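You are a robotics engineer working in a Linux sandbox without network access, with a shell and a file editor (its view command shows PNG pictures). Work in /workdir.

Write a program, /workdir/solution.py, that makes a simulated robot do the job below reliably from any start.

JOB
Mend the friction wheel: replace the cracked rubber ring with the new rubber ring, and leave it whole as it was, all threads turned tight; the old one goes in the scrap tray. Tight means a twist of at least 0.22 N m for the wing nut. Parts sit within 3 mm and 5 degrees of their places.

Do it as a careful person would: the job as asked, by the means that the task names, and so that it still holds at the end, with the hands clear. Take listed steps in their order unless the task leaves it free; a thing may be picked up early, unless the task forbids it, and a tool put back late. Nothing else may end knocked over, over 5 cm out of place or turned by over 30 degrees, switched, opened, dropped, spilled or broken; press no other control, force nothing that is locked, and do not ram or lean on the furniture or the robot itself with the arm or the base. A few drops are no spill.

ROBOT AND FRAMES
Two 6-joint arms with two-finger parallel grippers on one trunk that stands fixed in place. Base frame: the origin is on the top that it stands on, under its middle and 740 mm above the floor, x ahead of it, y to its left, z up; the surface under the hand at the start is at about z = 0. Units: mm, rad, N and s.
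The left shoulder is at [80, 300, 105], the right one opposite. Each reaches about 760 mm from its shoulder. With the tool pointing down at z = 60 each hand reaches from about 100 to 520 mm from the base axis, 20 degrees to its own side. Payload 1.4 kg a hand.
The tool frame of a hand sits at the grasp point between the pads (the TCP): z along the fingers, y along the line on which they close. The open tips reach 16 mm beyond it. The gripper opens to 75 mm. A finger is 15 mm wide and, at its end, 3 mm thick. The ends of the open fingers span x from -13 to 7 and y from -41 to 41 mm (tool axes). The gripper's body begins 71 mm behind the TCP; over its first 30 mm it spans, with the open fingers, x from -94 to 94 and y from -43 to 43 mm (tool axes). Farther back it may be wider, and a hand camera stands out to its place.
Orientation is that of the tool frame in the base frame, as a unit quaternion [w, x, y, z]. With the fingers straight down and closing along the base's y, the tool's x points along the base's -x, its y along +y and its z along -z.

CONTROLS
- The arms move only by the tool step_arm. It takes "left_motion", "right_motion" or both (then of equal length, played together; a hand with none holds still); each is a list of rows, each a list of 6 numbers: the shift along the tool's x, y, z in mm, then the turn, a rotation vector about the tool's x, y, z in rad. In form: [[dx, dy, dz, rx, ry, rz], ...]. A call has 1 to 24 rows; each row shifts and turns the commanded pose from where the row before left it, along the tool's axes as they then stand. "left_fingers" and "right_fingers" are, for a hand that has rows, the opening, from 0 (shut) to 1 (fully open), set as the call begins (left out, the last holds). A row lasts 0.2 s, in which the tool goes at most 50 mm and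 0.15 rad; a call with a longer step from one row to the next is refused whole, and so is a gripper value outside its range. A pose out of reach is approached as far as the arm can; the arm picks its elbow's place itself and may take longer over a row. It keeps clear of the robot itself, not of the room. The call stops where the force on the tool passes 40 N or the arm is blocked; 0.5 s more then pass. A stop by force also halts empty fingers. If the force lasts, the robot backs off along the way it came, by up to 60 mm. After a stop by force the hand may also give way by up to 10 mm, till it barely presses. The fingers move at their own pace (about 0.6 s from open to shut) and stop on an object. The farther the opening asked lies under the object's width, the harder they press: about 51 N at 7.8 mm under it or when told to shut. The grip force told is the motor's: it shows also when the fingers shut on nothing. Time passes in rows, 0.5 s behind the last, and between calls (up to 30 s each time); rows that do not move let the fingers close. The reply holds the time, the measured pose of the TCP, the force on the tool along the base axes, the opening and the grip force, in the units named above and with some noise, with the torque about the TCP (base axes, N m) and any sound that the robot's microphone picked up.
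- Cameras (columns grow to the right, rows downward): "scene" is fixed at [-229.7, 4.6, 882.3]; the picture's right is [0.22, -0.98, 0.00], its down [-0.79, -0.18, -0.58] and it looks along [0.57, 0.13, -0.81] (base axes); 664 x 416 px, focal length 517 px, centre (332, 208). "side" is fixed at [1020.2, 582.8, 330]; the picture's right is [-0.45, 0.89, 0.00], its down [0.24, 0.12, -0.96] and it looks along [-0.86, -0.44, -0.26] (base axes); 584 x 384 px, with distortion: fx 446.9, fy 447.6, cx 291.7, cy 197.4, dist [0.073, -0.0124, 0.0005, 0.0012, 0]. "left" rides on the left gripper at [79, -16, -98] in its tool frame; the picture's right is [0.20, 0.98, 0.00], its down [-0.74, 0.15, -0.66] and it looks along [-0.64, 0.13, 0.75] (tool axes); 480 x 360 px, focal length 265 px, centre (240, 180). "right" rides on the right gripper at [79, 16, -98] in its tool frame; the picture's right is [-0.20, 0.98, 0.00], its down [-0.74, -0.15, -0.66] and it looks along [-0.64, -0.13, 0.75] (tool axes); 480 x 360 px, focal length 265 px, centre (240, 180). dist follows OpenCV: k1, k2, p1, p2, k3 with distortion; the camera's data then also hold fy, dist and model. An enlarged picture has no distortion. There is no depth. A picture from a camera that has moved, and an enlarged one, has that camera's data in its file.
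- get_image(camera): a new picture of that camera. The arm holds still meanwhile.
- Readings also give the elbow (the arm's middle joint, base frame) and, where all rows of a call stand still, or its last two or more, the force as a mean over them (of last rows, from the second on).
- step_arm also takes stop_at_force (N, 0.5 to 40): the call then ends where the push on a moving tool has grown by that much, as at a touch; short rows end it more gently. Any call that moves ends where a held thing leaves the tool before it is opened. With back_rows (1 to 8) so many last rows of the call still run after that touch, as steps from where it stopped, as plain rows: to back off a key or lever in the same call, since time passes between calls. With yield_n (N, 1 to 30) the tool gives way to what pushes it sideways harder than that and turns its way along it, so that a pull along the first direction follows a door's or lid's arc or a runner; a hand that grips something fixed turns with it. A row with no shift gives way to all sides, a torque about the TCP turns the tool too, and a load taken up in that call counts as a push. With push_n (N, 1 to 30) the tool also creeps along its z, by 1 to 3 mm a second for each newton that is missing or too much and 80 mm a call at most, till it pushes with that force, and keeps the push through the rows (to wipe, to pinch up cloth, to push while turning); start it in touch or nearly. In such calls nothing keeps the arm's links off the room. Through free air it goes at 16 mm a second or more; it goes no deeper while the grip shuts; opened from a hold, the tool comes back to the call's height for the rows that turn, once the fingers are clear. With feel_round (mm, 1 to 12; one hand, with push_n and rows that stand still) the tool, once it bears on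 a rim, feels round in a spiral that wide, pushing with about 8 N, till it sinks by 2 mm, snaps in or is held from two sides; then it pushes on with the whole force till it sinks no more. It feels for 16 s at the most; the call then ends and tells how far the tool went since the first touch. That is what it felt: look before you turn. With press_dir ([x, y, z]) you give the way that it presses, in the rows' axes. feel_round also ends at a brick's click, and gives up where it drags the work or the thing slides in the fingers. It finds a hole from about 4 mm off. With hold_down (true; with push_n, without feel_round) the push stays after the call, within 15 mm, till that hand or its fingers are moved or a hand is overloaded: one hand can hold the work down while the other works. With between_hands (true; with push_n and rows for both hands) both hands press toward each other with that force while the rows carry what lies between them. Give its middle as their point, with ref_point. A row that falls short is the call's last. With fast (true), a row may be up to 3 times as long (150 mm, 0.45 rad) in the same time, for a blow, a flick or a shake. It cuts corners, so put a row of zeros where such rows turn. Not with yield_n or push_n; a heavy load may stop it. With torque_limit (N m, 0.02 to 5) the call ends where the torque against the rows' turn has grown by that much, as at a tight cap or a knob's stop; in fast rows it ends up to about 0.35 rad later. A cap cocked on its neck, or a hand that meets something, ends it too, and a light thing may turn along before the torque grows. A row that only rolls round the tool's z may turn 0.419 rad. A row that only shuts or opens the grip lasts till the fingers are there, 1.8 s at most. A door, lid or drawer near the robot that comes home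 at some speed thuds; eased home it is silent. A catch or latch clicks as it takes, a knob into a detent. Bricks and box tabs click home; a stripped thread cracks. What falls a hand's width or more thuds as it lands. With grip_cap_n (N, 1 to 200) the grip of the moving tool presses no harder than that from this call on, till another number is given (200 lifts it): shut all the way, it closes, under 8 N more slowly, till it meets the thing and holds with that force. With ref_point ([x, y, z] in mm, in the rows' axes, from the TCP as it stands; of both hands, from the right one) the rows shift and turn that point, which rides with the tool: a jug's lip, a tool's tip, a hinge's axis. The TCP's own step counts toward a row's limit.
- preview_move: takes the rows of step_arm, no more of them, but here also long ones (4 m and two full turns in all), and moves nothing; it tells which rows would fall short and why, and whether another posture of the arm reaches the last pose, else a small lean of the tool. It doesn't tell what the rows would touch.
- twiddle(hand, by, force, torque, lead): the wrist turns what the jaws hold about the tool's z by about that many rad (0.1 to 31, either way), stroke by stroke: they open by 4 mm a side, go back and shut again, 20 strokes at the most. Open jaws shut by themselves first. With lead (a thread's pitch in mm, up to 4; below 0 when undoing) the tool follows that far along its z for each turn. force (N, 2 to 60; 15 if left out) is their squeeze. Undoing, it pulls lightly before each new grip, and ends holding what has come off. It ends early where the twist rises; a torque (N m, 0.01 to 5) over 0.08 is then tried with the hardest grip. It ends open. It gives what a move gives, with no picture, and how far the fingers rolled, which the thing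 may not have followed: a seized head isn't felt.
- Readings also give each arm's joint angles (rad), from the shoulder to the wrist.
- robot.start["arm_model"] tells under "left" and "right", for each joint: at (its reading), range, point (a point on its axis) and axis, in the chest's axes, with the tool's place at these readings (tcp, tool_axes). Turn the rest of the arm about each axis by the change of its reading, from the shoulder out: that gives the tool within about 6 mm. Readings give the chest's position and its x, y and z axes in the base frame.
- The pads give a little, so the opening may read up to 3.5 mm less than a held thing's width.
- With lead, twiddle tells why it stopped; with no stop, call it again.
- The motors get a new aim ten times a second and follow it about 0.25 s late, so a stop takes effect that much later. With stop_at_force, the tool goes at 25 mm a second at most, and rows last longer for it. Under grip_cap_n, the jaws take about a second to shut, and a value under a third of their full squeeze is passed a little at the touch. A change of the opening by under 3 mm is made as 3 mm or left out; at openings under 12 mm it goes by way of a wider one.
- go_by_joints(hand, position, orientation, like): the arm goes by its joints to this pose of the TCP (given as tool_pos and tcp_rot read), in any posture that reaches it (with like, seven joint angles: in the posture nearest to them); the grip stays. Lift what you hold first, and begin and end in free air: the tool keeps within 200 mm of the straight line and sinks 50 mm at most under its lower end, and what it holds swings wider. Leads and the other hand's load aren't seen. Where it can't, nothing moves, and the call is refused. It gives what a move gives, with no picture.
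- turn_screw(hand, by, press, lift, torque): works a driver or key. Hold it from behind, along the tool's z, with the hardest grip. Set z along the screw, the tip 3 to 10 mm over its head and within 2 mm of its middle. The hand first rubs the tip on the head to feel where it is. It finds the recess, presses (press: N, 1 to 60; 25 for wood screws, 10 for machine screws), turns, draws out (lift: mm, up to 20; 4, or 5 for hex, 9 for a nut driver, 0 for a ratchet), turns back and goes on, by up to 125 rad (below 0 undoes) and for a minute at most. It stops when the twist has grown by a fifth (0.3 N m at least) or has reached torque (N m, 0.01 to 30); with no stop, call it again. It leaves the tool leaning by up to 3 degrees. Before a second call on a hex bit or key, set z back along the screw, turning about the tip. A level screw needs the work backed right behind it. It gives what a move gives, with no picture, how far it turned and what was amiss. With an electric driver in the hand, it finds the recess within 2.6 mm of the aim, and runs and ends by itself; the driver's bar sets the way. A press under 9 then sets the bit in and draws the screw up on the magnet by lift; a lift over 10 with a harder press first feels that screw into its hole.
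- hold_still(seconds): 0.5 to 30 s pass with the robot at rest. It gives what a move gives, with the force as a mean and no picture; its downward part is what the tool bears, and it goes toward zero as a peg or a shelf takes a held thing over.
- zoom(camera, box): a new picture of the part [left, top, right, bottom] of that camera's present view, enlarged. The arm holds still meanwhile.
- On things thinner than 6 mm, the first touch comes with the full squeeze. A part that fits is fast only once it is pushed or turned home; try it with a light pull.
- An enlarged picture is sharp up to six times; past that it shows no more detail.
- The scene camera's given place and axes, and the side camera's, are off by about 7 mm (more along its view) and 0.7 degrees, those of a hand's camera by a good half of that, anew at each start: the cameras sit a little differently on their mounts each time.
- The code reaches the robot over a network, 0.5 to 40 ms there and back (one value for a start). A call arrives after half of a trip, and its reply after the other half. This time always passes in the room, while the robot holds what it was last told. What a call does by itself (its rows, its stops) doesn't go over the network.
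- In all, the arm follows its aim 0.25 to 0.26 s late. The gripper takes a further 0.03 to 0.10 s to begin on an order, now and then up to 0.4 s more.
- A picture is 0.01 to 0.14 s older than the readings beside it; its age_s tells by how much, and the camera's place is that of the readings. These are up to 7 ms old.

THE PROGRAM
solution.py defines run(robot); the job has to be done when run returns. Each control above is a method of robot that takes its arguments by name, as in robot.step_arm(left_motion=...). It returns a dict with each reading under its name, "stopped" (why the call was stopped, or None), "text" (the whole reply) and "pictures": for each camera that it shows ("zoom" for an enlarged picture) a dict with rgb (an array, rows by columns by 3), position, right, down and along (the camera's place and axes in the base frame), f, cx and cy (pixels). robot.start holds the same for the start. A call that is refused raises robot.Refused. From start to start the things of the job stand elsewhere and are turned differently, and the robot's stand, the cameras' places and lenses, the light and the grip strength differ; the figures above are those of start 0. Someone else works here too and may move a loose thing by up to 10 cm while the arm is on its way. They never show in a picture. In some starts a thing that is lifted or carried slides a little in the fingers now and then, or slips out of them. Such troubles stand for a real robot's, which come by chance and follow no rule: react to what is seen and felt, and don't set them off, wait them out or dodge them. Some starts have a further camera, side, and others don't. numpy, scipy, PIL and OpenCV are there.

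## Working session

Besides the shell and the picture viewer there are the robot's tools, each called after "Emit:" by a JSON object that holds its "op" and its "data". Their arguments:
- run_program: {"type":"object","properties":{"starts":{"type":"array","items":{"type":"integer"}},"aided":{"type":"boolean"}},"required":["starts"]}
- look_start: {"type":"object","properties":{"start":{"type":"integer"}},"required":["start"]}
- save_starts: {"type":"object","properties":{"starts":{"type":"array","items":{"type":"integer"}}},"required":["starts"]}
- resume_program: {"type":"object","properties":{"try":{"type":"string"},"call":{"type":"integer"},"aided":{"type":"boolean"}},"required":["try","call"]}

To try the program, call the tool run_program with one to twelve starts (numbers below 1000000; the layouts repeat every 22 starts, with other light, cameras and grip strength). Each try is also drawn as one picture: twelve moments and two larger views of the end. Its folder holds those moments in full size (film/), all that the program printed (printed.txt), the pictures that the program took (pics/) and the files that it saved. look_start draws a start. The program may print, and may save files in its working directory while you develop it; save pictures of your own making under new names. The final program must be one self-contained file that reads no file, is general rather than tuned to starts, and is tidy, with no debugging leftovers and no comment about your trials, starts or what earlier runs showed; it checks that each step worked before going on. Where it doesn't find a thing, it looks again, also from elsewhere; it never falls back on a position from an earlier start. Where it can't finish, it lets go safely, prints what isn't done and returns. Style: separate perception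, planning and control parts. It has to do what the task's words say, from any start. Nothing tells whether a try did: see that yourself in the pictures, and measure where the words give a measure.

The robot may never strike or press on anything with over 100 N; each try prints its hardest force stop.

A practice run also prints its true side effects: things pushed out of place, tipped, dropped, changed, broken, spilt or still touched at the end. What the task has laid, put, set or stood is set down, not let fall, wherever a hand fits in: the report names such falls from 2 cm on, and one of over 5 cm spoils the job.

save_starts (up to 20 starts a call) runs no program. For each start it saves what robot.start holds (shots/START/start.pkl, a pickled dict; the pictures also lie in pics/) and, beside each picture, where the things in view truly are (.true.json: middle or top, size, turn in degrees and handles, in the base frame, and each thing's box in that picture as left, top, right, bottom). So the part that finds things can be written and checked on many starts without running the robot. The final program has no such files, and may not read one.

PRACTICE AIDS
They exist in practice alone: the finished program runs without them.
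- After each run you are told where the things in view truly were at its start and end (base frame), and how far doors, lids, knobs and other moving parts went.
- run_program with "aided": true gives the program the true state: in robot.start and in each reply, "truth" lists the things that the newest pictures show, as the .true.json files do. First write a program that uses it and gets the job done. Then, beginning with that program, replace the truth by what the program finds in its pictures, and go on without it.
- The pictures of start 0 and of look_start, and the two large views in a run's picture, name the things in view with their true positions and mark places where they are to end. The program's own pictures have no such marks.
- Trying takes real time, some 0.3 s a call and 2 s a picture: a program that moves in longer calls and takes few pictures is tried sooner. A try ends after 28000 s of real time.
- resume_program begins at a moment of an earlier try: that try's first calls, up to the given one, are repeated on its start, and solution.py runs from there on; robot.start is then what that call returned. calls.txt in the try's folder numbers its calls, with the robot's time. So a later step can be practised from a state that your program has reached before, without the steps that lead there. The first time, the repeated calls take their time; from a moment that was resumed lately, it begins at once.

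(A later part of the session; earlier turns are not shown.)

View /workdir/dev/m0.png

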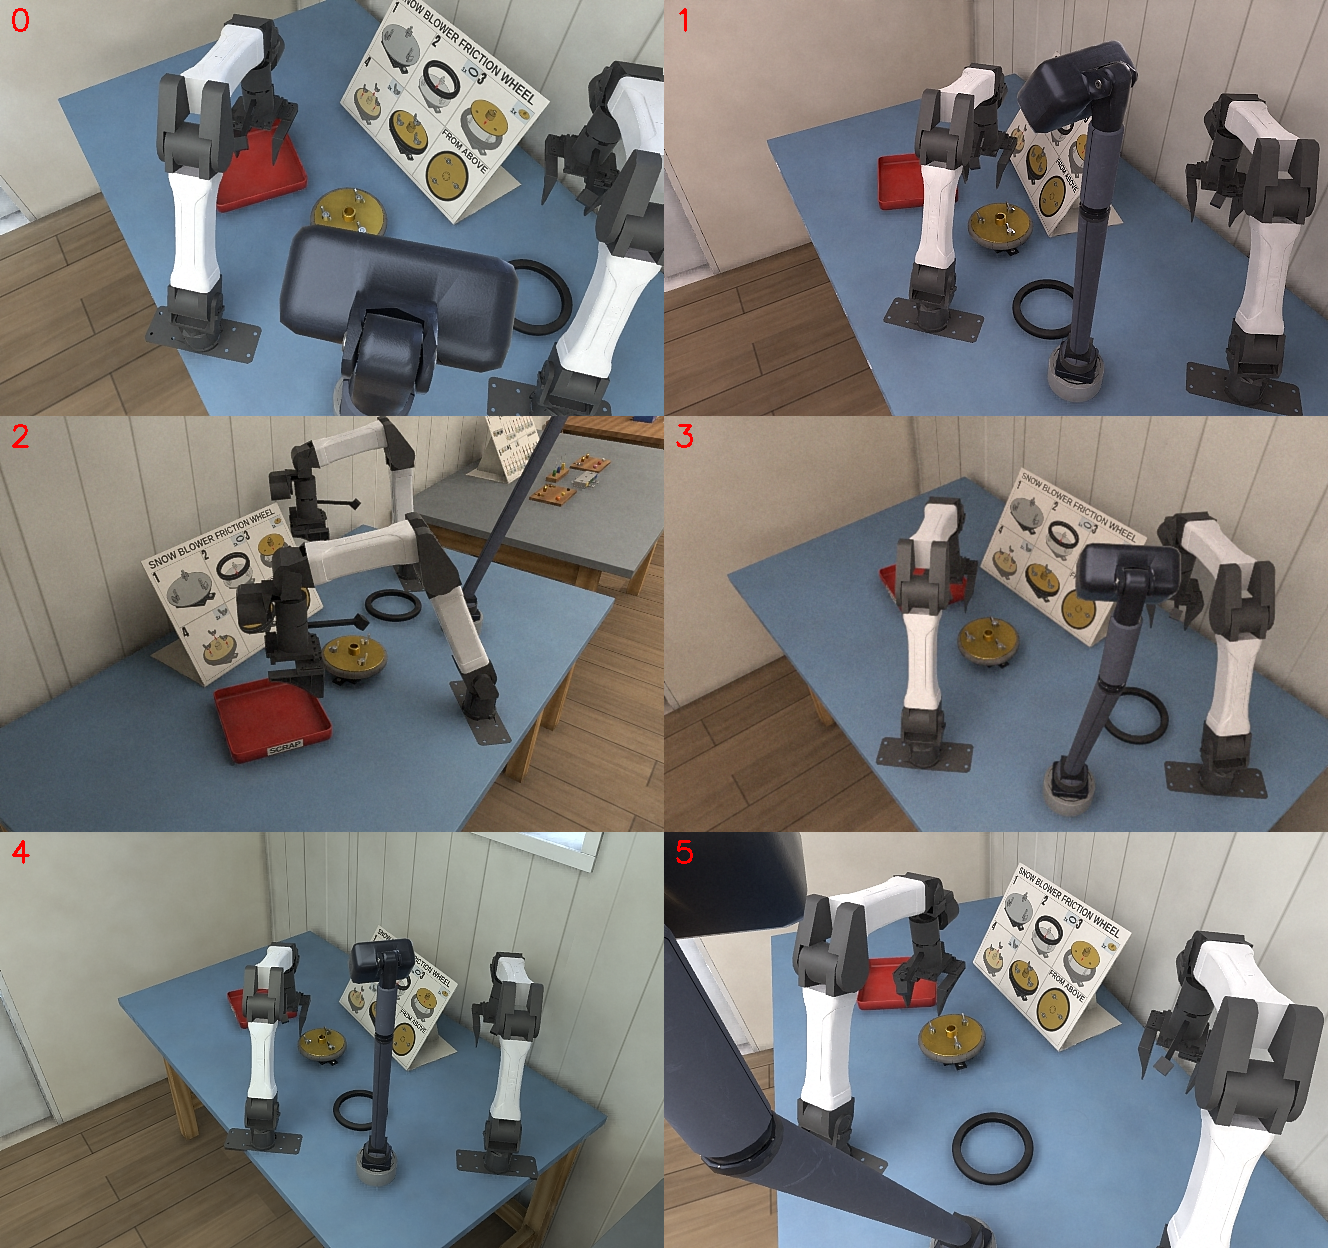

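View /workdir/dev/m1.png

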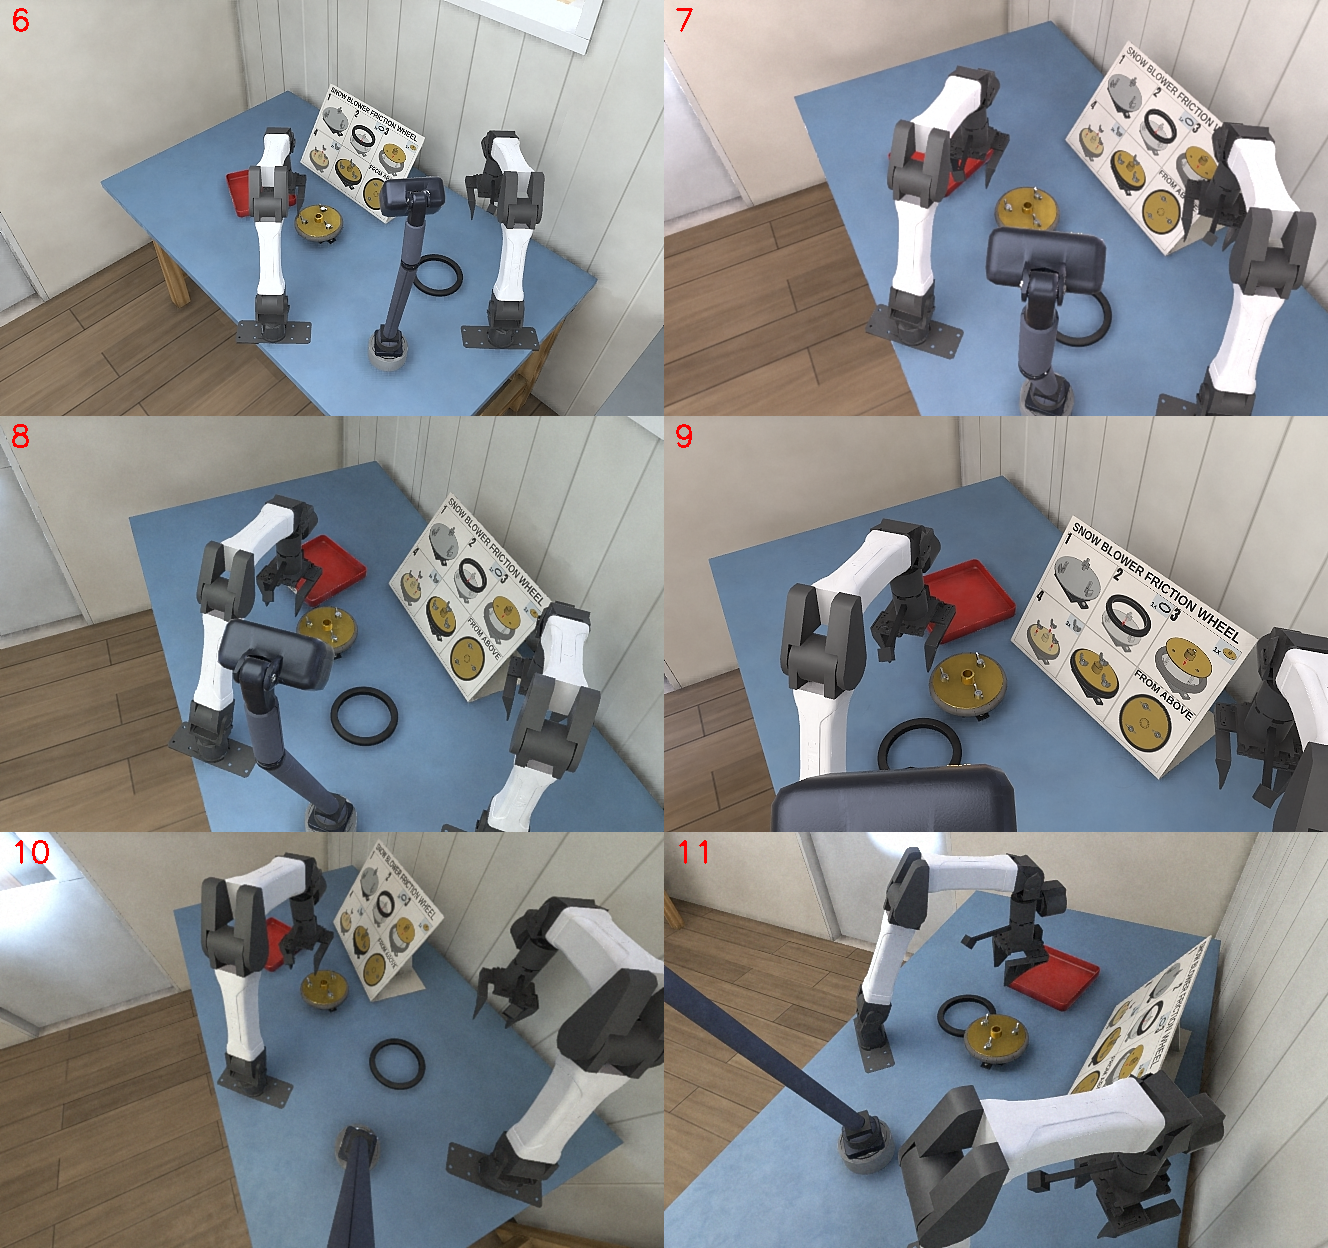

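View /workdir/dev/m2.png

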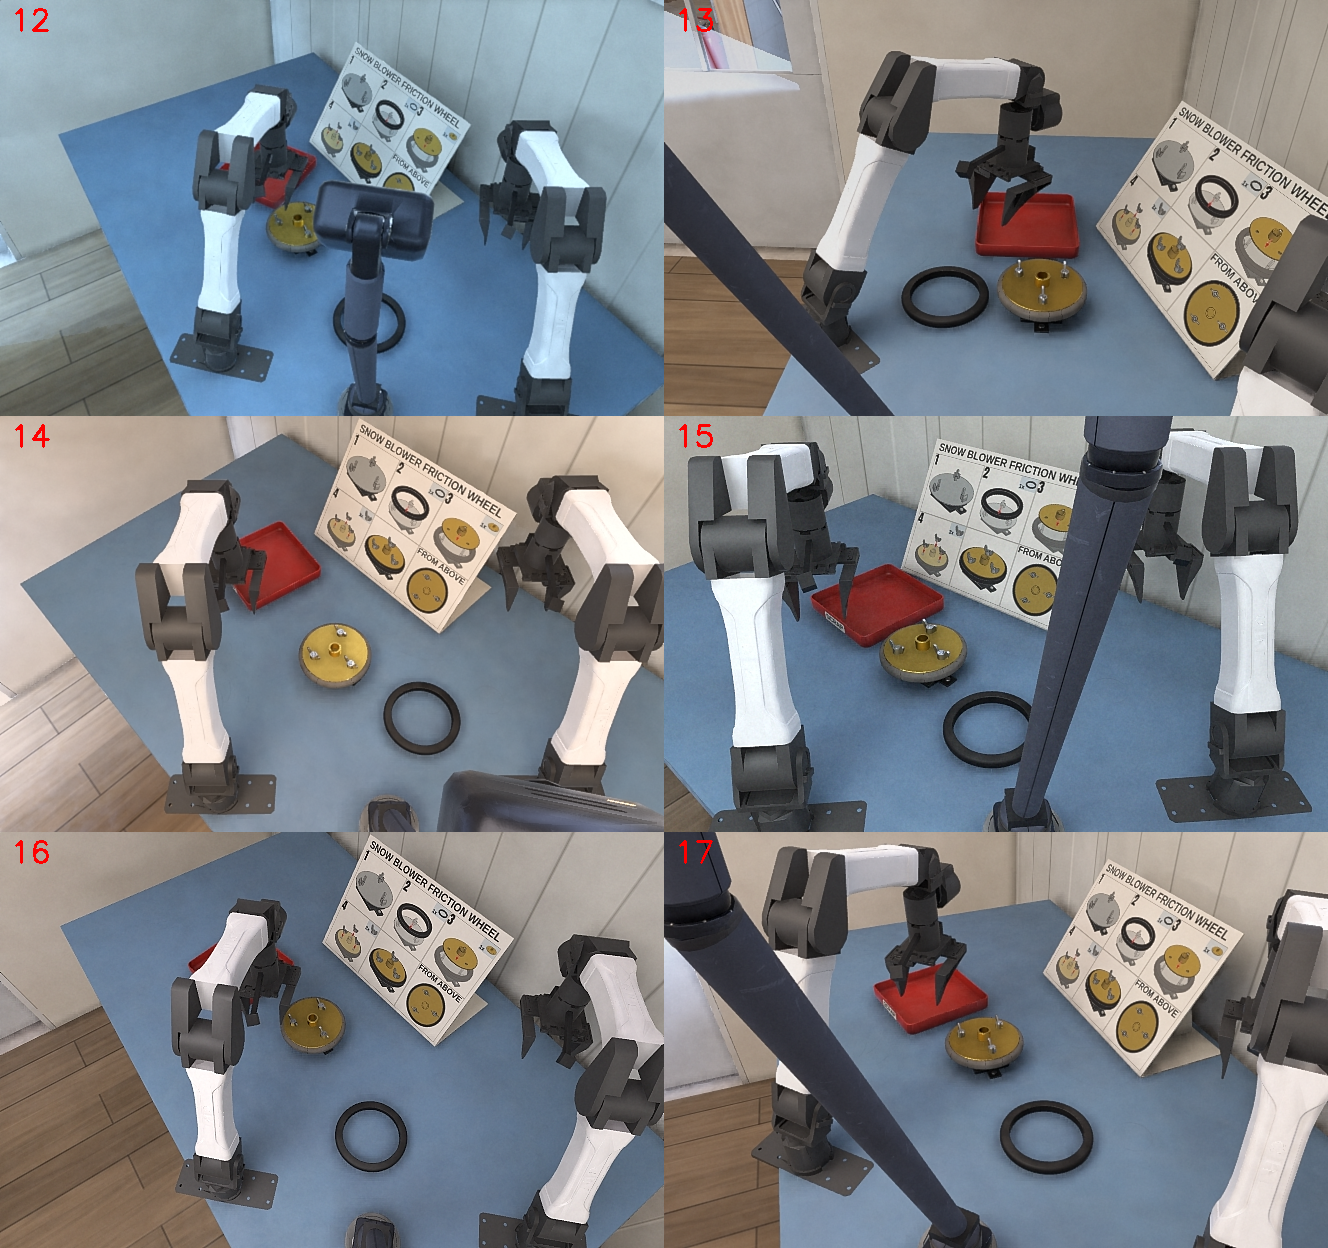

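View /workdir/dev/m3.png

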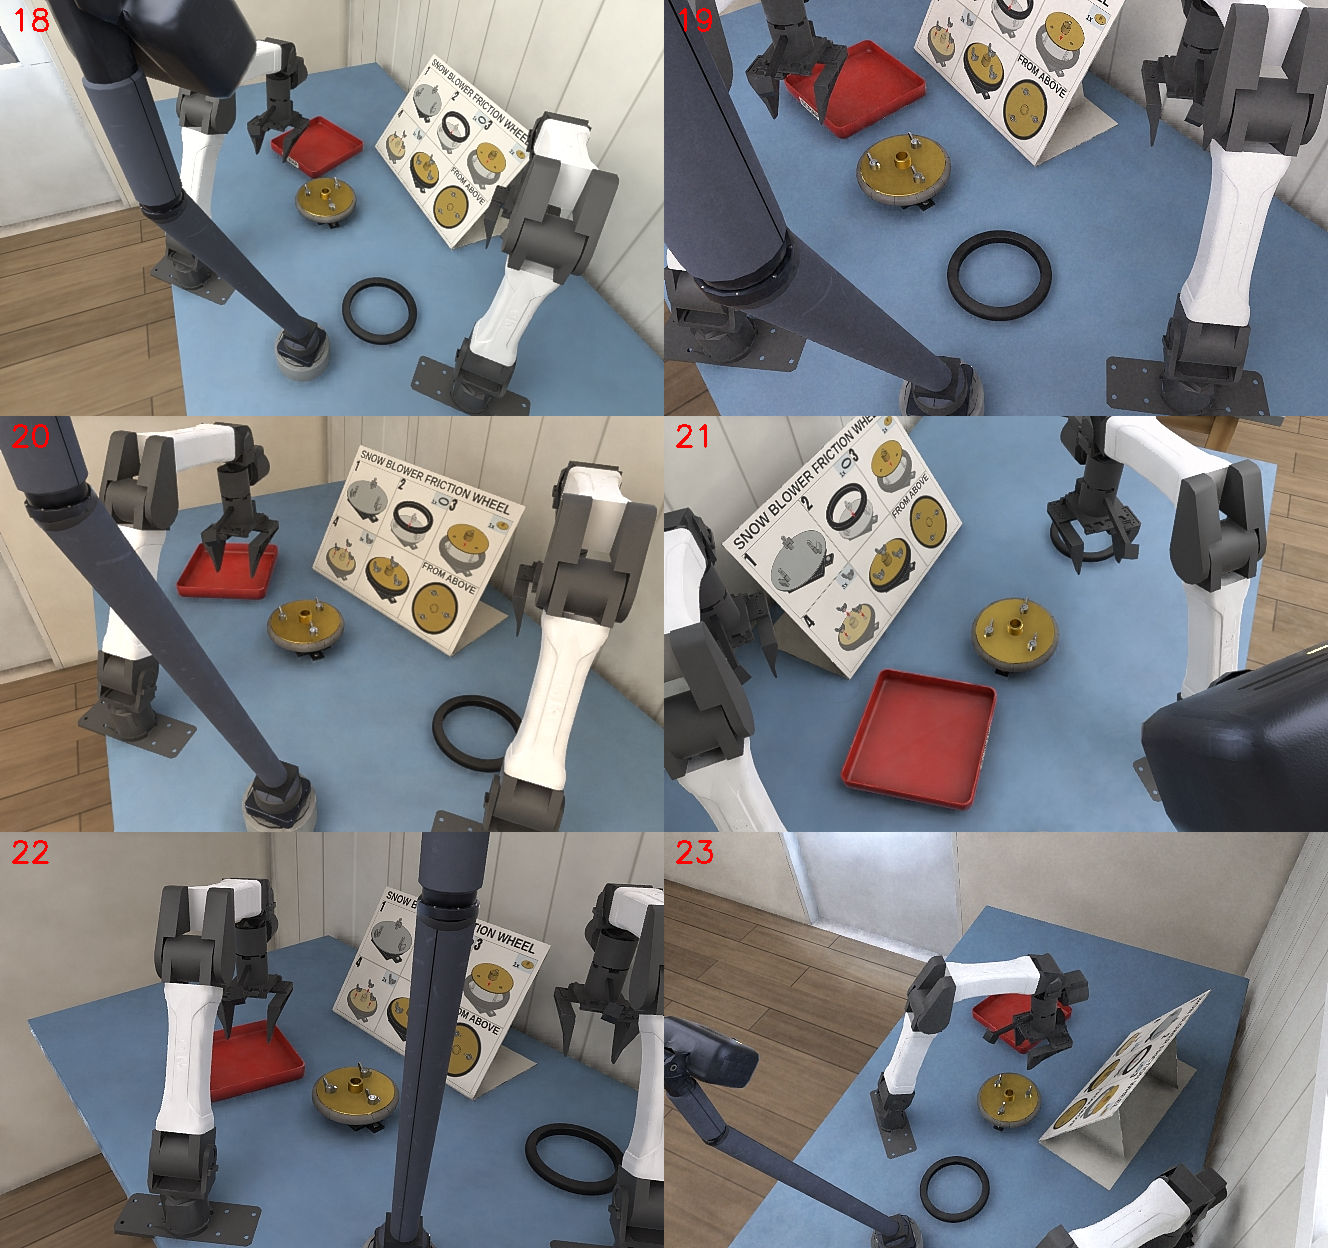

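```bash
cd /workdir; cat > solution.py <<'E'
import numpy as np, pickle
from scipy.spatial.transform import Rotation as Rot

def R_of(q): return Rot.from_quat([q[1],q[2],q[3],q[0]]).as_matrix()
def down(yaw, pitch=0.0):
    return Rot.from_euler('z',yaw).as_matrix()@Rot.from_euler('y',-pitch).as_matrix()@np.diag([-1.,1,-1])
def proj(p,X):
    d=np.asarray(X,float)-p['position']
    z=d@p['along']
    return np.array([p['cx']+p['f']*(d@p['right'])/z,p['cy']+p['f']*(d@p['down'])/z])
def run(robot):
    st=robot.start
    T={t['name']:t for t in st['truth']}
    print(st.keys()); print([m for m in dir(robot) if not m.startswith('_')])
    b=T['leaflet']['box']
    sc=st['pictures']['scene']
    c=proj(sc,T['leaflet']['centre'])
    for dx,dy in [(-50,-50),(40,-20),(-50,10),(20,50)]:
        r=robot.zoom(camera='scene',box=[int(c[0]+dx-65),max(0,int(c[1]+dy-45)),int(c[0]+dx+65),int(c[1]+dy+45)])
    print(r['text']); print({k:(v if k!='rgb' else v.shape) for k,v in r['pictures']['zoom'].items()})
    c=proj(sc,T['clamp plate']['centre'])
    r=robot.zoom(camera='scene',box=[int(c[0]-60),int(c[1]-45),int(c[0]+60),int(c[1]+55)])
    c=proj(st['pictures']['side'],T['clamp plate']['centre'])
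    r=robot.zoom(camera='side',box=[int(c[0]-50),int(c[1]-30),int(c[0]+50),int(c[1]+40)])
    W=np.array(T['clamp plate']['centre'])
    cur=[np.array(st['left_tool_pos']),R_of(st['left_tcp_rot'])]
    def go(p,R,**k):
        p=np.array(p,float)
        rv=Rot.from_matrix(cur[1].T@R).as_rotvec()
        n=int(max(1,np.ceil(np.linalg.norm(p-cur[0])/30),np.ceil(np.linalg.norm(rv)/0.14)))
        rows=[];Rk=cur[1]
        for i in range(n):
            rows.append(list(Rk.T@(p-cur[0])/n)+list(rv/n)); Rk=Rk@Rot.from_rotvec(rv/n).as_matrix()
        r=robot.step_arm(left_motion=rows,**k)
        cur[0]=p;cur[1]=R
        print('cmd',p,'got',r['left_tool_pos'],'rot err',np.degrees(Rot.from_matrix(R_of(r['left_tcp_rot'])@R.T).as_rotvec()).round(2),r['left_contact_force'],r['t'],r['stopped'],list(r['pictures']))
        return r
    r=go(cur[0]+[0,0,60],down(0)); print(r['text'])
    for i in range(3):
        r=go(cur[0],cur[1])
    r=go([W[0],W[1],160],down(0))
    r=robot.get_image(camera='left'); print(r['text'])
    r=go([W[0],W[1],100],down(0))
    r=robot.get_image(camera='left')
    r=robot.zoom(camera='left',box=[120,40,360,220])
    print({k:(v if k!='rgb' else v.shape) for k,v in r['pictures']['zoom'].items()})
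    r=go([W[0]-80,W[1],100],down(0))
    r=robot.get_image(camera='left')
    r=robot.zoom(camera='left',box=[140,140,340,290])
    r=go([W[0]-130,W[1],50],down(0,0.3))
    r=robot.get_image(camera='left')
    r=robot.zoom(camera='left',box=[140,80,340,230])
    print(r['truth'])
    print(robot.preview_move(left_motion=[[0,0,-50,0,0,0],[500,0,0,0,0,0]]))
E
```

```text
(no output)
```

Emit:
{"op": "run_program", "data": {"starts": [14], "aided": true}}

```text
start 14: the program crashed; ended at 0 s after 0 calls; force stops 0; side effects: none; picture: runs/003_start14/film.png
truly, at the start (base frame, mm): new rubber ring middle [207.0, -81.0, 8.0], turned 91.0 degrees; clamp plate middle [332.0, 92.0, 56.0], turned -135.0 degrees; wing nut middle [301.0, 60.0, 59.0], turned -135.0 degrees; wing nut middle [376.0, 80.0, 59.0], turned -135.0 degrees; wing nut middle [321.0, 135.0, 59.0], turned -135.0 degrees; cracked rubber ring middle [332.0, 92.0, 38.0], turned -135.0 degrees; scrap top [599.0, 260.0, 4.0], turned -146.0 degrees; scrap tray middle [599.0, 260.0, 15.0], turned -146.0 degrees; leaflet middle [624.0, -67.0, 133.0], turned -137.0 degrees
truly, at the end (base frame, mm): new rubber ring middle [207.0, -81.0, 8.0], turned 91.0 degrees; clamp plate middle [332.0, 92.0, 56.0], turned -135.0 degrees; wing nut middle [301.0, 60.0, 59.0], turned -135.0 degrees; wing nut middle [376.0, 80.0, 59.0], turned -135.0 degrees; wing nut middle [321.0, 135.0, 59.0], turned -135.0 degrees; cracked rubber ring middle [332.0, 92.0, 38.0], turned -135.0 degrees; scrap top [599.0, 260.0, 4.0], turned -146.0 degrees; scrap tray middle [599.0, 260.0, 15.0], turned -146.0 degrees; leaflet middle [624.0, -67.0, 133.0], turned -137.0 degrees
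dict_keys(['stopped', 'text', 't', 'left_tool_pos', 'left_tcp_rot', 'left_contact_force', 'left_wrist_torque', 'left_opening', 'left_finger_force', 'left_joint angles', 'left_elbow', 'right_tool_pos', 'right_tcp_rot', 'right_contact_force', 'right_wrist_torque', 'right_opening', 'right_finger_force', 'right_joint angles', 'right_elbow', 'chest position', 'chest axes', 'truth', 'pictures', 'arm_model'])
['Refused', 'start']
Traceback (most recent call last):
  File "solution.py", line 15, in run
    b=T['leaflet']['box']
      ~~~~~~~~~~~~^^^^^^^
KeyError: 'box'
```

```bash
cd /workdir; sed -i "/b=T\['leaflet'\]/d" solution.py
```

```text
(no output)
```

Emit:
{"op": "run_program", "data": {"starts": [14], "aided": true}}

```text
start 14: the program ran to its end; ended at 9 s after 22 calls; force stops 0; side effects: none; picture: runs/004_start14/film.png
truly, at the start (base frame, mm): new rubber ring middle [207.0, -81.0, 8.0], turned 91.0 degrees; clamp plate middle [332.0, 92.0, 56.0], turned -135.0 degrees; wing nut middle [301.0, 60.0, 59.0], turned -135.0 degrees; wing nut middle [376.0, 80.0, 59.0], turned -135.0 degrees; wing nut middle [321.0, 135.0, 59.0], turned -135.0 degrees; cracked rubber ring middle [332.0, 92.0, 38.0], turned -135.0 degrees; scrap top [599.0, 260.0, 4.0], turned -146.0 degrees; scrap tray middle [599.0, 260.0, 15.0], turned -146.0 degrees; leaflet middle [624.0, -67.0, 133.0], turned -137.0 degrees
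truly, at the end (base frame, mm): new rubber ring middle [207.0, -81.0, 8.0], turned 91.0 degrees; clamp plate middle [332.0, 92.0, 56.0], turned -135.0 degrees; wing nut middle [301.0, 60.0, 59.0], turned -135.0 degrees; wing nut middle [376.0, 80.0, 59.0], turned -135.0 degrees; wing nut middle [321.0, 135.0, 59.0], turned -135.0 degrees; cracked rubber ring middle [332.0, 92.0, 38.0], turned -135.0 degrees; scrap top [599.0, 260.0, 4.0], turned -146.0 degrees; leaflet middle [624.0, -67.0, 133.0], turned -137.0 degrees; scrap tray middle [599.0, 260.0, 15.0], turned -146.0 degrees
, {'name': 'wing nut', 'centre': [301.0, 60.0, 59.0], 'size': [36.0, 17.0, 20.0], 'yaw': -135.0, 'tilt': 0, 'foot_top_z': [49.0, 69.0]}, {'name': 'wing nut', 'centre': [376.0, 80.0, 59.0], 'size': [36.0, 17.0, 20.0], 'yaw': -135.0, 'tilt': 0, 'foot_top_z': [49.0, 69.0]}, {'name': 'wing nut', 'centre': [321.0, 135.0, 59.0], 'size': [36.0, 17.0, 20.0], 'yaw': -135.0, 'tilt': 0, 'foot_top_z': [49.0, 69.0]}, {'name': 'cracked rubber ring', 'centre': [332.0, 92.0, 38.0], 'size': [153.0, 151.0, 16.0], 'yaw': -135.0, 'tilt': 0, 'foot_top_z': [30.0, 46.0]}, {'name': 'scrap', 'top': [599.0, 260.0, 4.0], 'size': [194.0, 194.0], 'yaw': -146.0}, {'name': 'leaflet', 'centre': [624.0, -67.0, 133.0], 'size': [420.0, 193.0, 265.0], 'yaw': -137.0, 'tilt': 0, 'foot_top_z': [0.0, 265.0]}, {'name': 'scrap tray', 'centre': [599.0, 260.0, 15.0], 'size': [200.0, 200.0, 30.0], 'yaw': -146.0, 'tilt': 0, 'foot_top_z': [0.0, 30.0]}]
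{'stopped': None, 'text': "left hand would fall short: row 2 (row 2: the arm would meet the robot's body; short by 351.0 mm and 0.0 rad; no clear posture reaches the last pose from here)", 'left hand would fall short': "row 2 (row 2: the arm would meet the robot's body; short by 351.0 mm and 0.0 rad; no clear posture reaches the last pose from here)", 'truth': [{'name': 'new rubber ring', 'centre': [207.0, -81.0, 8.0], 'size': [153.0, 151.0, 16.0], 'yaw': 91.0, 'tilt': 0, 'foot_top_z': [0.0, 16.0]}, {'name': 'clamp plate', 'centre': [332.0, 92.0, 56.0], 'size': [136.0, 134.0, 20.0], 'yaw': -135.0, 'tilt': 0, 'foot_top_z': [46.0, 67.0]}, {'name': 'wing nut', 'centre': [301.0, 60.0, 59.0], 'size': [36.0, 17.0, 20.0], 'yaw': -135.0, 'tilt': 0, 'foot_top_z': [49.0, 69.0]}, {'name': 'wing nut', 'centre': [376.0, 80.0, 59.0], 'size': [36.0, 17.0, 20.0], 'yaw': -135.0, 'tilt': 0, 'foot_top_z': [49.0, 69.0]}, {'name': 'wing nut', 'centre': [321.0, 135.0, 59.0], 'size': [36.0, 17.0, 20.0], 'yaw': -135.0, 'tilt': 0, 'foot_top_z': [49.0, 69.0]}, {'name': 'cracked rubber ring', 'centre': [332.0, 92.0, 38.0], 'size': [153.0, 151.0, 16.0], 'yaw': -135.0, 'tilt': 0, 'foot_top_z': [30.0, 46.0]}, {'name': 'scrap', 'top': [599.0, 260.0, 4.0], 'size': [194.0, 194.0], 'yaw': -146.0}, {'name': 'leaflet', 'centre': [624.0, -67.0, 133.0], 'size': [420.0, 193.0, 265.0], 'yaw': -137.0, 'tilt': 0, 'foot_top_z': [0.0, 265.0]}, {'name': 'scrap tray', 'centre': [599.0, 260.0, 15.0], 'size': [200.0, 200.0, 30.0], 'yaw': -146.0, 'tilt': 0, 'foot_top_z': [0.0, 30.0]}], 'pictures': {}}
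```

```bash
cd /workdir/runs/004_start14; ls . pics film; cut -c1-600 printed.txt; cut -c1-200 calls.txt
```

```text
.:
calls.txt
film
film.png
pics
printed.txt
solution.py

film:
00_0s.png
01_0s.png
02_0s.png
03_6s.png
04_6s.png
05_6s.png
06_6s.png
07_6s.png
08_6s.png
09_9s.png
10_9s.png
11_9s.png

pics:
000_left.json
000_left.png
000_right.json
000_right.png
000_scene.json
000_scene.png
000_side.json
000_side.png
001_zoom.json
001_zoom.png
002_zoom.json
002_zoom.png
003_zoom.json
003_zoom.png
004_zoom.json
004_zoom.png
005_zoom.json
005_zoom.png
006_zoom.json
006_zoom.png
013_left.json
013_left.png
015_left.json
015_left.png
016_zoom.json
016_zoom.png
018_left.json
018_left.png
019_zoom.json
019_zoom.png
021_left.json
021_left.png
022_zoom.json
022_zoom.png
dict_keys(['stopped', 'text', 't', 'left_tool_pos', 'left_tcp_rot', 'left_contact_force', 'left_wrist_torque', 'left_opening', 'left_finger_force', 'left_joint angles', 'left_elbow', 'right_tool_pos', 'right_tcp_rot', 'right_contact_force', 'right_wrist_torque', 'right_opening', 'right_finger_force', 'right_joint angles', 'right_elbow', 'chest position', 'chest axes', 'truth', 'pictures', 'arm_model'])
['Refused', 'start']
4.62 times; it has an f, cx and cy of its own
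{'position': array([-152.9,   91.1,  882.2]), 'right': array([ 0.0054, -1.    ,  0.    ]), 'down': array([-0.8345, -0.0045, -0.551 ]), 'along': array([ 0.551 ,  0.003 , -0.8345]), 'f': 2125.7, 'cx': -84.0, 'cy': 453.0, 'age_s': 0.079, 'rgb': (416, 664, 3)}
cmd [399.  296.4 172.6] got [400.2, 296.8, 150.9] rot err [-0.34 -0.34 -0.11] [-0.6, 0.1, -1.6] 1.2 None []
t: 1.2
left_tool_pos: [400.2, 296.8, 150.9]
left_tcp_rot: [0.003, 0.001, 1.0, -0.003]
left_contact_force: [-0.6, 0.1, -1.6]
left_wrist_torque: [0.04, 0.0, 0.0]
left_opening: 75.0
left_finger_force: 0.1
left_joint angles: [0.007, 0.45, 0.0, 1.166, 1.517, 1.566, 0.005]
left_elbow: [194.9, 299.0, 342.9]
left hand out of reach, approached as far as the arm can: row 2 (row 2: joint 4 at its end (1 is at the shoulder); short by 20.0 mm and 0.0 rad)
right_tool_pos: [400.5, -298.3, 119.8]
right_tcp_rot: [-0.011, 0.0, 1.0, 0.003]
right_contact_force: [-0.5, 0.3, -0.5]
right_wrist_torque: [0.03, 0.01, -0.03]
right_opening: 75.0
right_finger_force: 0.0
right_joint angles: [0.003, 0.463, 0.0, 1.278, 1.422, 1.566, 0.002]
right_elbow: [197.9, -299.8, 340.9]
left joints allow a turn about the tool's z of: [2.094, -2.094]
chest position: [0.2, 0.1, 105.2]
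chest axes: [[1.0, 0.0, 0.0], [0.0, 1.0, 0.0], [0.0, 0.0, 1.0]]
cmd [399.  296.4 172.6] got [400.3, 296.8, 151.0] rot err [-0.34 -0.46 -0.11] [-1.2, 0.4, -0.8] 2.0 None []
cmd [399.  296.4 172.6] got [400.3, 296.8, 151.0] rot err [-0.34 -0.46 -0.11] [-0.5, -0.5, -0.9] 2.8 None []
cmd [399.  296.4 172.6] got [400.4, 296.8, 151.0] rot err [-0.34 -0.46 -0.11] [-0.6, 0.2, -0.4] 3.5 None []
cmd [332.  92. 160.] got [329.4, 94.0, 142.1] rot err [-0.46  0.23  0.  ] [-0.4, 2.0, -1.7] 5.6 None []
taken
cmd [332.  92. 100.] got [331.0, 92.0, 82.5] rot err [-0.57  0.    0.  ] [1.0, -0.7, 2.2] 6.6 None []
{'position': array([252.9,  77.3, 180.4]), 'right': array([-0.2023,  0.9793, -0.0105]), 'down': array([0.739 , 0.1596, 0.6545]), 'along': array([ 0.6426,  0.1246, -0.756 ]), 'f': 530.5, 'cx': 240.0, 'cy': 280.0, 'age_s': 0.037, 'rgb': (360, 480, 3)}
cmd [252.  92. 100.] got [249.4, 92.3, 80.6] rot err [-0.11  0.8   0.11] [2.4, -0.4, 0.0] 7.8 None []
cmd [202.  92.  50.] got [200.2, 92.3, 29.4] rot err [0.1  0.17 0.13] [2.2, -1.5, 0.2] 9.1 None []
[{'name': 'new rubber ring', 'centre': [207.0, -81.0, 8.0], 'size': [153.0, 151.0, 16.0], 'yaw': 91.0, 'tilt': 0, 'foot_top_z': [0.0, 16.0]}, {'name': 'clamp plate', 'centre': [332.0, 92.0, 56.0], 'size': [136.0, 134.0, 20.0], 'yaw': -135.0, 'tilt': 0, 'foot_top_z': [46.0, 67.0]}, {'name': 'wing nut', 'centre': [301.0, 60.0, 59.0], 'size': [36.0, 17.0, 20.0], 'yaw': -135.0, 'tilt': 0, 'foot_top_z': [49.0, 69.0]}, {'name': 'wing nut', 'centre': [376.0, 80.0, 59.0], 'size': [36.0, 17.0, 20.0], 'yaw': -135.0, 'tilt': 0, 'foot_top_z': [49.0, 69.0]}, {'name': 'wing nut', 'centre': [321.0, 135.0, 59
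{'stopped': None, 'text': "left hand would fall short: row 2 (row 2: the arm would meet the robot's body; short by 351.0 mm and 0.0 rad; no clear posture reaches the last pose from here)", 'left hand would fall short': "row 2 (row 2: the arm would meet the robot's body; short by 351.0 mm and 0.0 rad; no clear posture reaches the last pose from here)", 'truth': [{'name': 'new rubber ring', 'centre': [207.0, -81.0, 8.0], 'size': [153.0, 151.0, 16.0], 'yaw': 91.0, 'tilt': 0, 'foot_top_z': [0.0, 16.0]}, {'name': 'clamp plate', 'centre': [332.0, 92.0, 56.0], 'size': [136.0, 134.0, 20.0], 'yaw': -13
1 0.1 s zoom
2 0.1 s zoom
3 0.2 s zoom
4 0.2 s zoom
5 0.3 s zoom
6 0.3 s zoom
7 1.2 s step_arm
8 2.0 s step_arm
9 2.8 s step_arm
10 3.5 s step_arm
11 5.6 s step_arm
12 5.7 s get_image
13 6.6 s step_arm
14 6.7 s get_image
15 6.7 s zoom
16 7.8 s step_arm
17 7.9 s get_image
18 7.9 s zoom
19 9.1 s step_arm
20 9.1 s get_image
21 9.2 s zoom
22 9.2 s preview_move
```

```bash
cd /workdir; cat > dev/mt.py <<'E'
import cv2,sys,numpy as np
# usage: mt.py out cols files...
out=sys.argv[1];cols=int(sys.argv[2]);fs=sys.argv[3:]
ims=[cv2.imread(f) for f in fs]
h=max(i.shape[0] for i in ims);w=max(i.shape[1] for i in ims)
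rows=(len(ims)+cols-1)//cols
M=np.zeros((rows*h,cols*w,3),np.uint8)
for k,(i,f) in enumerate(zip(ims,fs)):
    y,x=k//cols*h,k%cols*w
    M[y:y+i.shape[0],x:x+i.shape[1]]=i
    cv2.putText(M,f.split('/')[-1][:-4],(x+3,y+14),0,0.5,(0,0,255),1)
cv2.imwrite(out,M)
E
P=runs/004_start14/pics; python3 dev/mt.py dev/a.png 2 $P/00[1-6]_zoom.png;  python3 dev/mt.py dev/b.png 3 $P/0[12]*.png
```

```text
(no output)
```

View /workdir/dev/a.png

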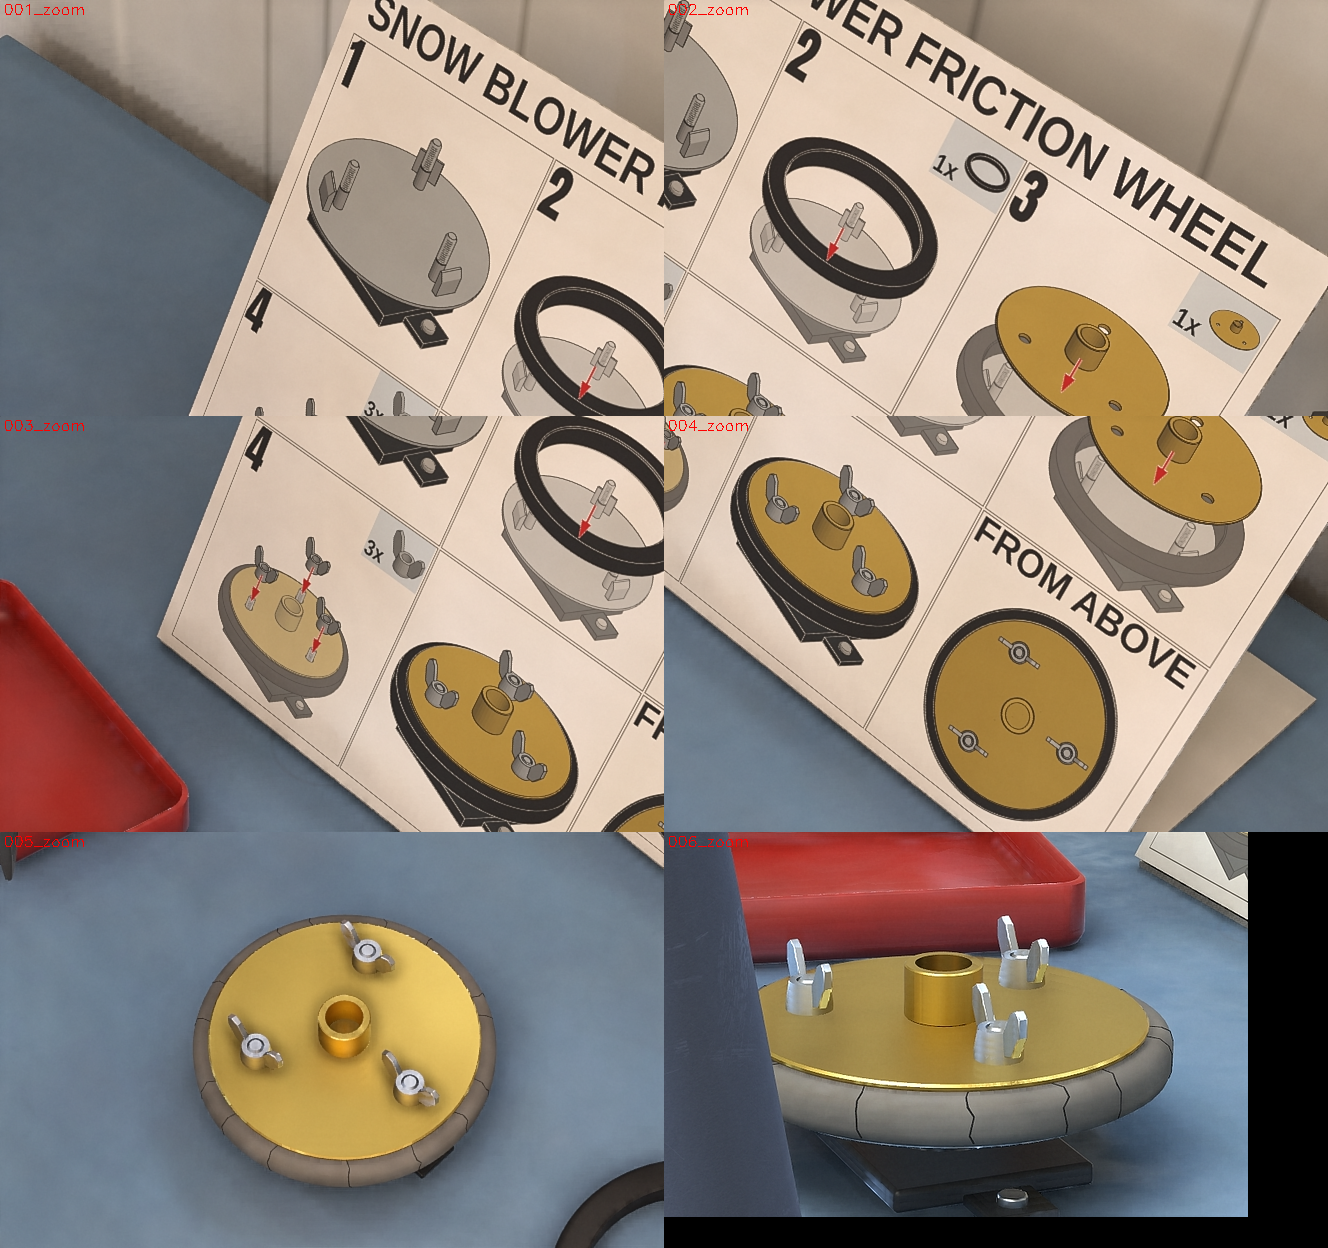

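View /workdir/dev/b.png

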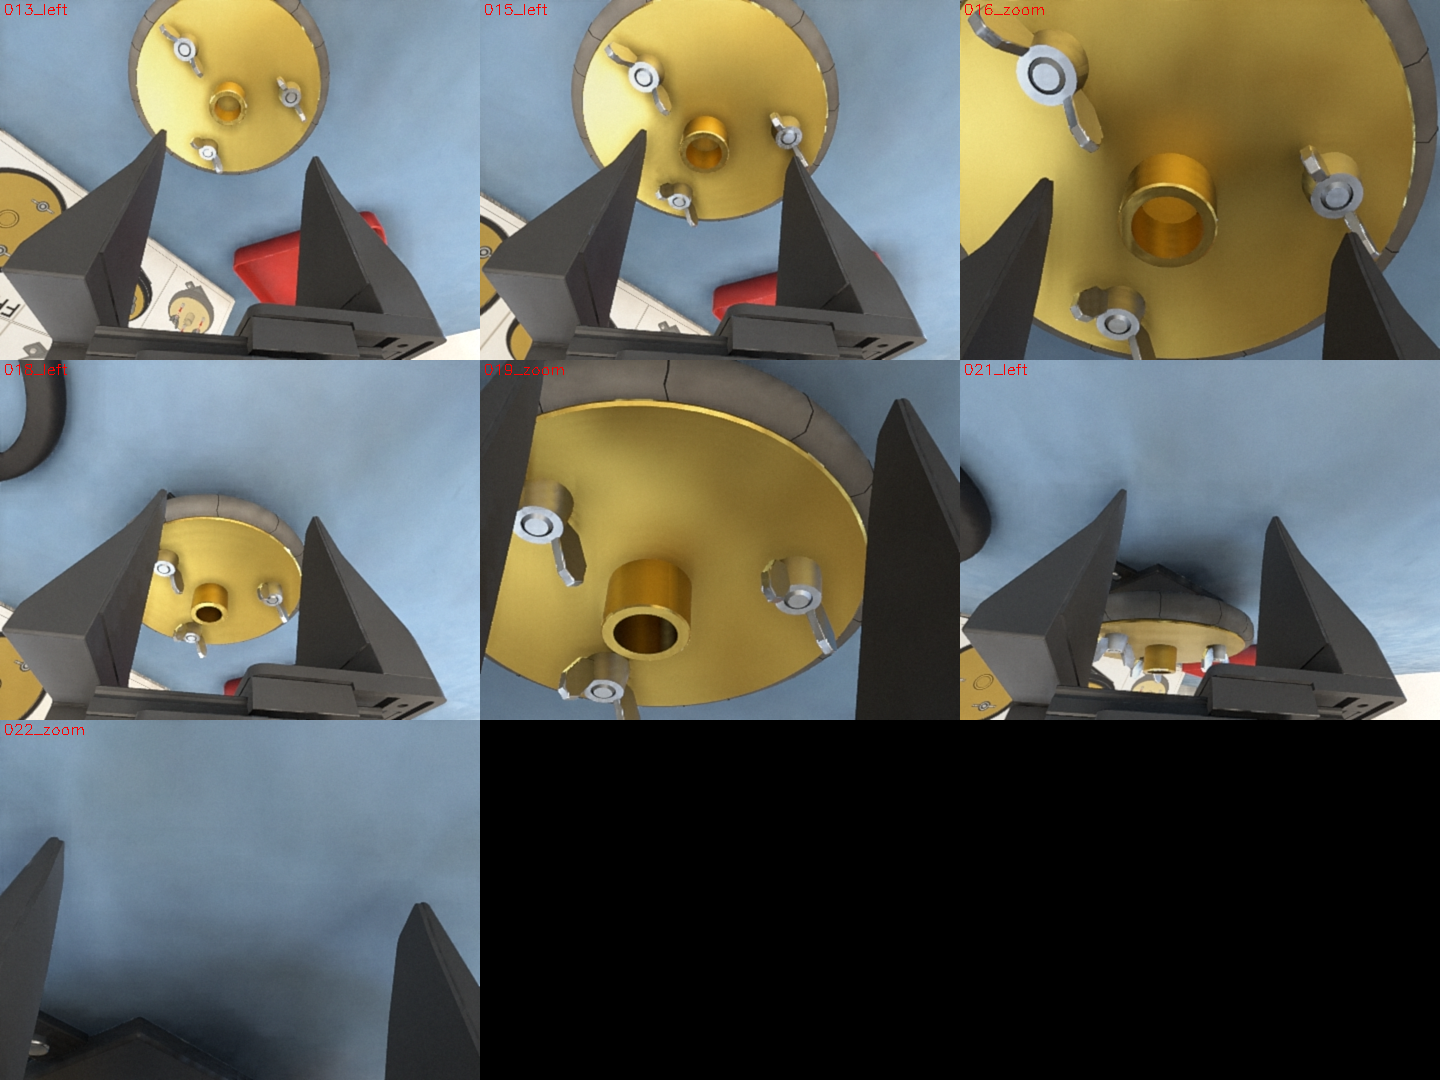

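```bash
cd /workdir; cat > dev/cams.py <<'E'
import pickle,numpy as np,cv2
from scipy.spatial.transform import Rotation as Rot
def R_of(q): return Rot.from_quat([q[1],q[2],q[3],q[0]]).as_matrix()
np.set_printoptions(precision=3,suppress=True,linewidth=200)
ims=[]
for s in range(40):
    st=pickle.load(open(f'shots/{s}/start.pkl','rb'))
    o=[]
    for h in ['left','right']:
        p=st['pictures'][h]; R=R_of(st[h+'_tcp_rot']); t=np.array(st[h+'_tool_pos'])
        o+= [(R.T@(p['position']-t)).round(1), (R.T@p['along']), p['f'],p['cx'],p['rgb'].shape[:2],p.get('dist')]
    if s<14: print(s,*o, st['pictures']['scene'].get('dist'),st['pictures']['scene'].get('model'))
    if s<12:
        ims.append(cv2.resize(st['pictures']['left']['rgb'][:,:,::-1],(360,270)))
print(set((str(pickle.load(open(f'shots/{s}/start.pkl','rb'))['pictures'][c].get('model')),c) for s in range(40) for c in ['left','right','scene','side']))
cv2.imwrite('dev/a.png',np.vstack([np.hstack(ims[i*4:i*4+4]) for i in range(3)]))
E
python3 dev/cams.py
```

```text
0 [ 78.3 -16.1 -97.9] [-0.644  0.132  0.753] 265.2 240.0 (360, 480) None [ 79.6  16.4 -96.2] [-0.644 -0.133  0.753] 265.2 240.0 (360, 480) None None None
1 [ 79.2 -16.  -97.7] [-0.643  0.134  0.754] 265.2 240.0 (360, 480) None [ 77.8  16.2 -95.8] [-0.642 -0.134  0.755] 265.2 240.0 (360, 480) None None None
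2 [ 78.2 -16.3 -97.7] [-0.643  0.134  0.754] 265.2 240.0 (360, 480) None [ 79.1  15.6 -96.1] [-0.643 -0.131  0.755] 265.2 240.0 (360, 480) None None None
3 [ 79.1 -16.  -97.9] [-0.643  0.134  0.754] 265.2 240.0 (360, 480) None [ 77.6  16.7 -95.6] [-0.642 -0.133  0.755] 265.2 240.0 (360, 480) None None None
4 [ 78.6 -16.7 -97.7] [-0.642  0.133  0.755] 265.2 240.0 (360, 480) None [ 79.4  16.9 -96.1] [-0.642 -0.133  0.755] 265.2 240.0 (360, 480) None None None
5 [ 78.4 -16.4 -97.8] [-0.641  0.136  0.755] 265.2 240.0 (360, 480) None [ 79.5  16.6 -95.8] [-0.642 -0.131  0.755] 265.2 240.0 (360, 480) None None None
6 [ 78.6 -16.8 -97.7] [-0.642  0.133  0.755] 265.2 240.0 (360, 480) None [ 79.7  16.7 -95.7] [-0.643 -0.135  0.754] 265.2 240.0 (360, 480) None None None
7 [ 78.3 -16.5 -97.8] [-0.643  0.134  0.754] 265.2 240.0 (360, 480) None [ 79.2  16.  -96.5] [-0.643 -0.132  0.755] 265.2 240.0 (360, 480) None None None
8 [ 78.6 -16.2 -98. ] [-0.641  0.132  0.756] 265.2 240.0 (360, 480) None [ 78.1  15.6 -96.3] [-0.642 -0.134  0.755] 265.2 240.0 (360, 480) None None None
9 [ 78.2 -16.  -97.8] [-0.642  0.133  0.755] 265.2 240.0 (360, 480) None [ 78.3  15.6 -95.3] [-0.644 -0.134  0.753] 265.2 240.0 (360, 480) None None None
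10 [ 78.7 -16.7 -97.7] [-0.644  0.135  0.753] 265.2 240.0 (360, 480) None [ 79.4  16.9 -95.7] [-0.644 -0.133  0.753] 265.2 240.0 (360, 480) None None None
11 [ 79.2 -16.4 -97.7] [-0.644  0.135  0.753] 265.2 240.0 (360, 480) None [ 77.8  16.9 -96.1] [-0.641 -0.133  0.756] 265.2 240.0 (360, 480) None None None
12 [ 78.3 -16.3 -97.7] [-0.643  0.134  0.754] 265.2 240.0 (360, 480) None [ 79.1  16.  -96. ] [-0.644 -0.133  0.753] 265.2 240.0 (360, 480) None None None
13 [ 79.  -15.7 -97.6] [-0.643  0.134  0.754] 265.2 240.0 (360, 480) None [ 77.7  15.9 -96.3] [-0.643 -0.132  0.755] 265.2 240.0 (360, 480) None None None
{('None', 'scene'), ('None', 'right'), ('None', 'left'), ('radial', 'side')}
```

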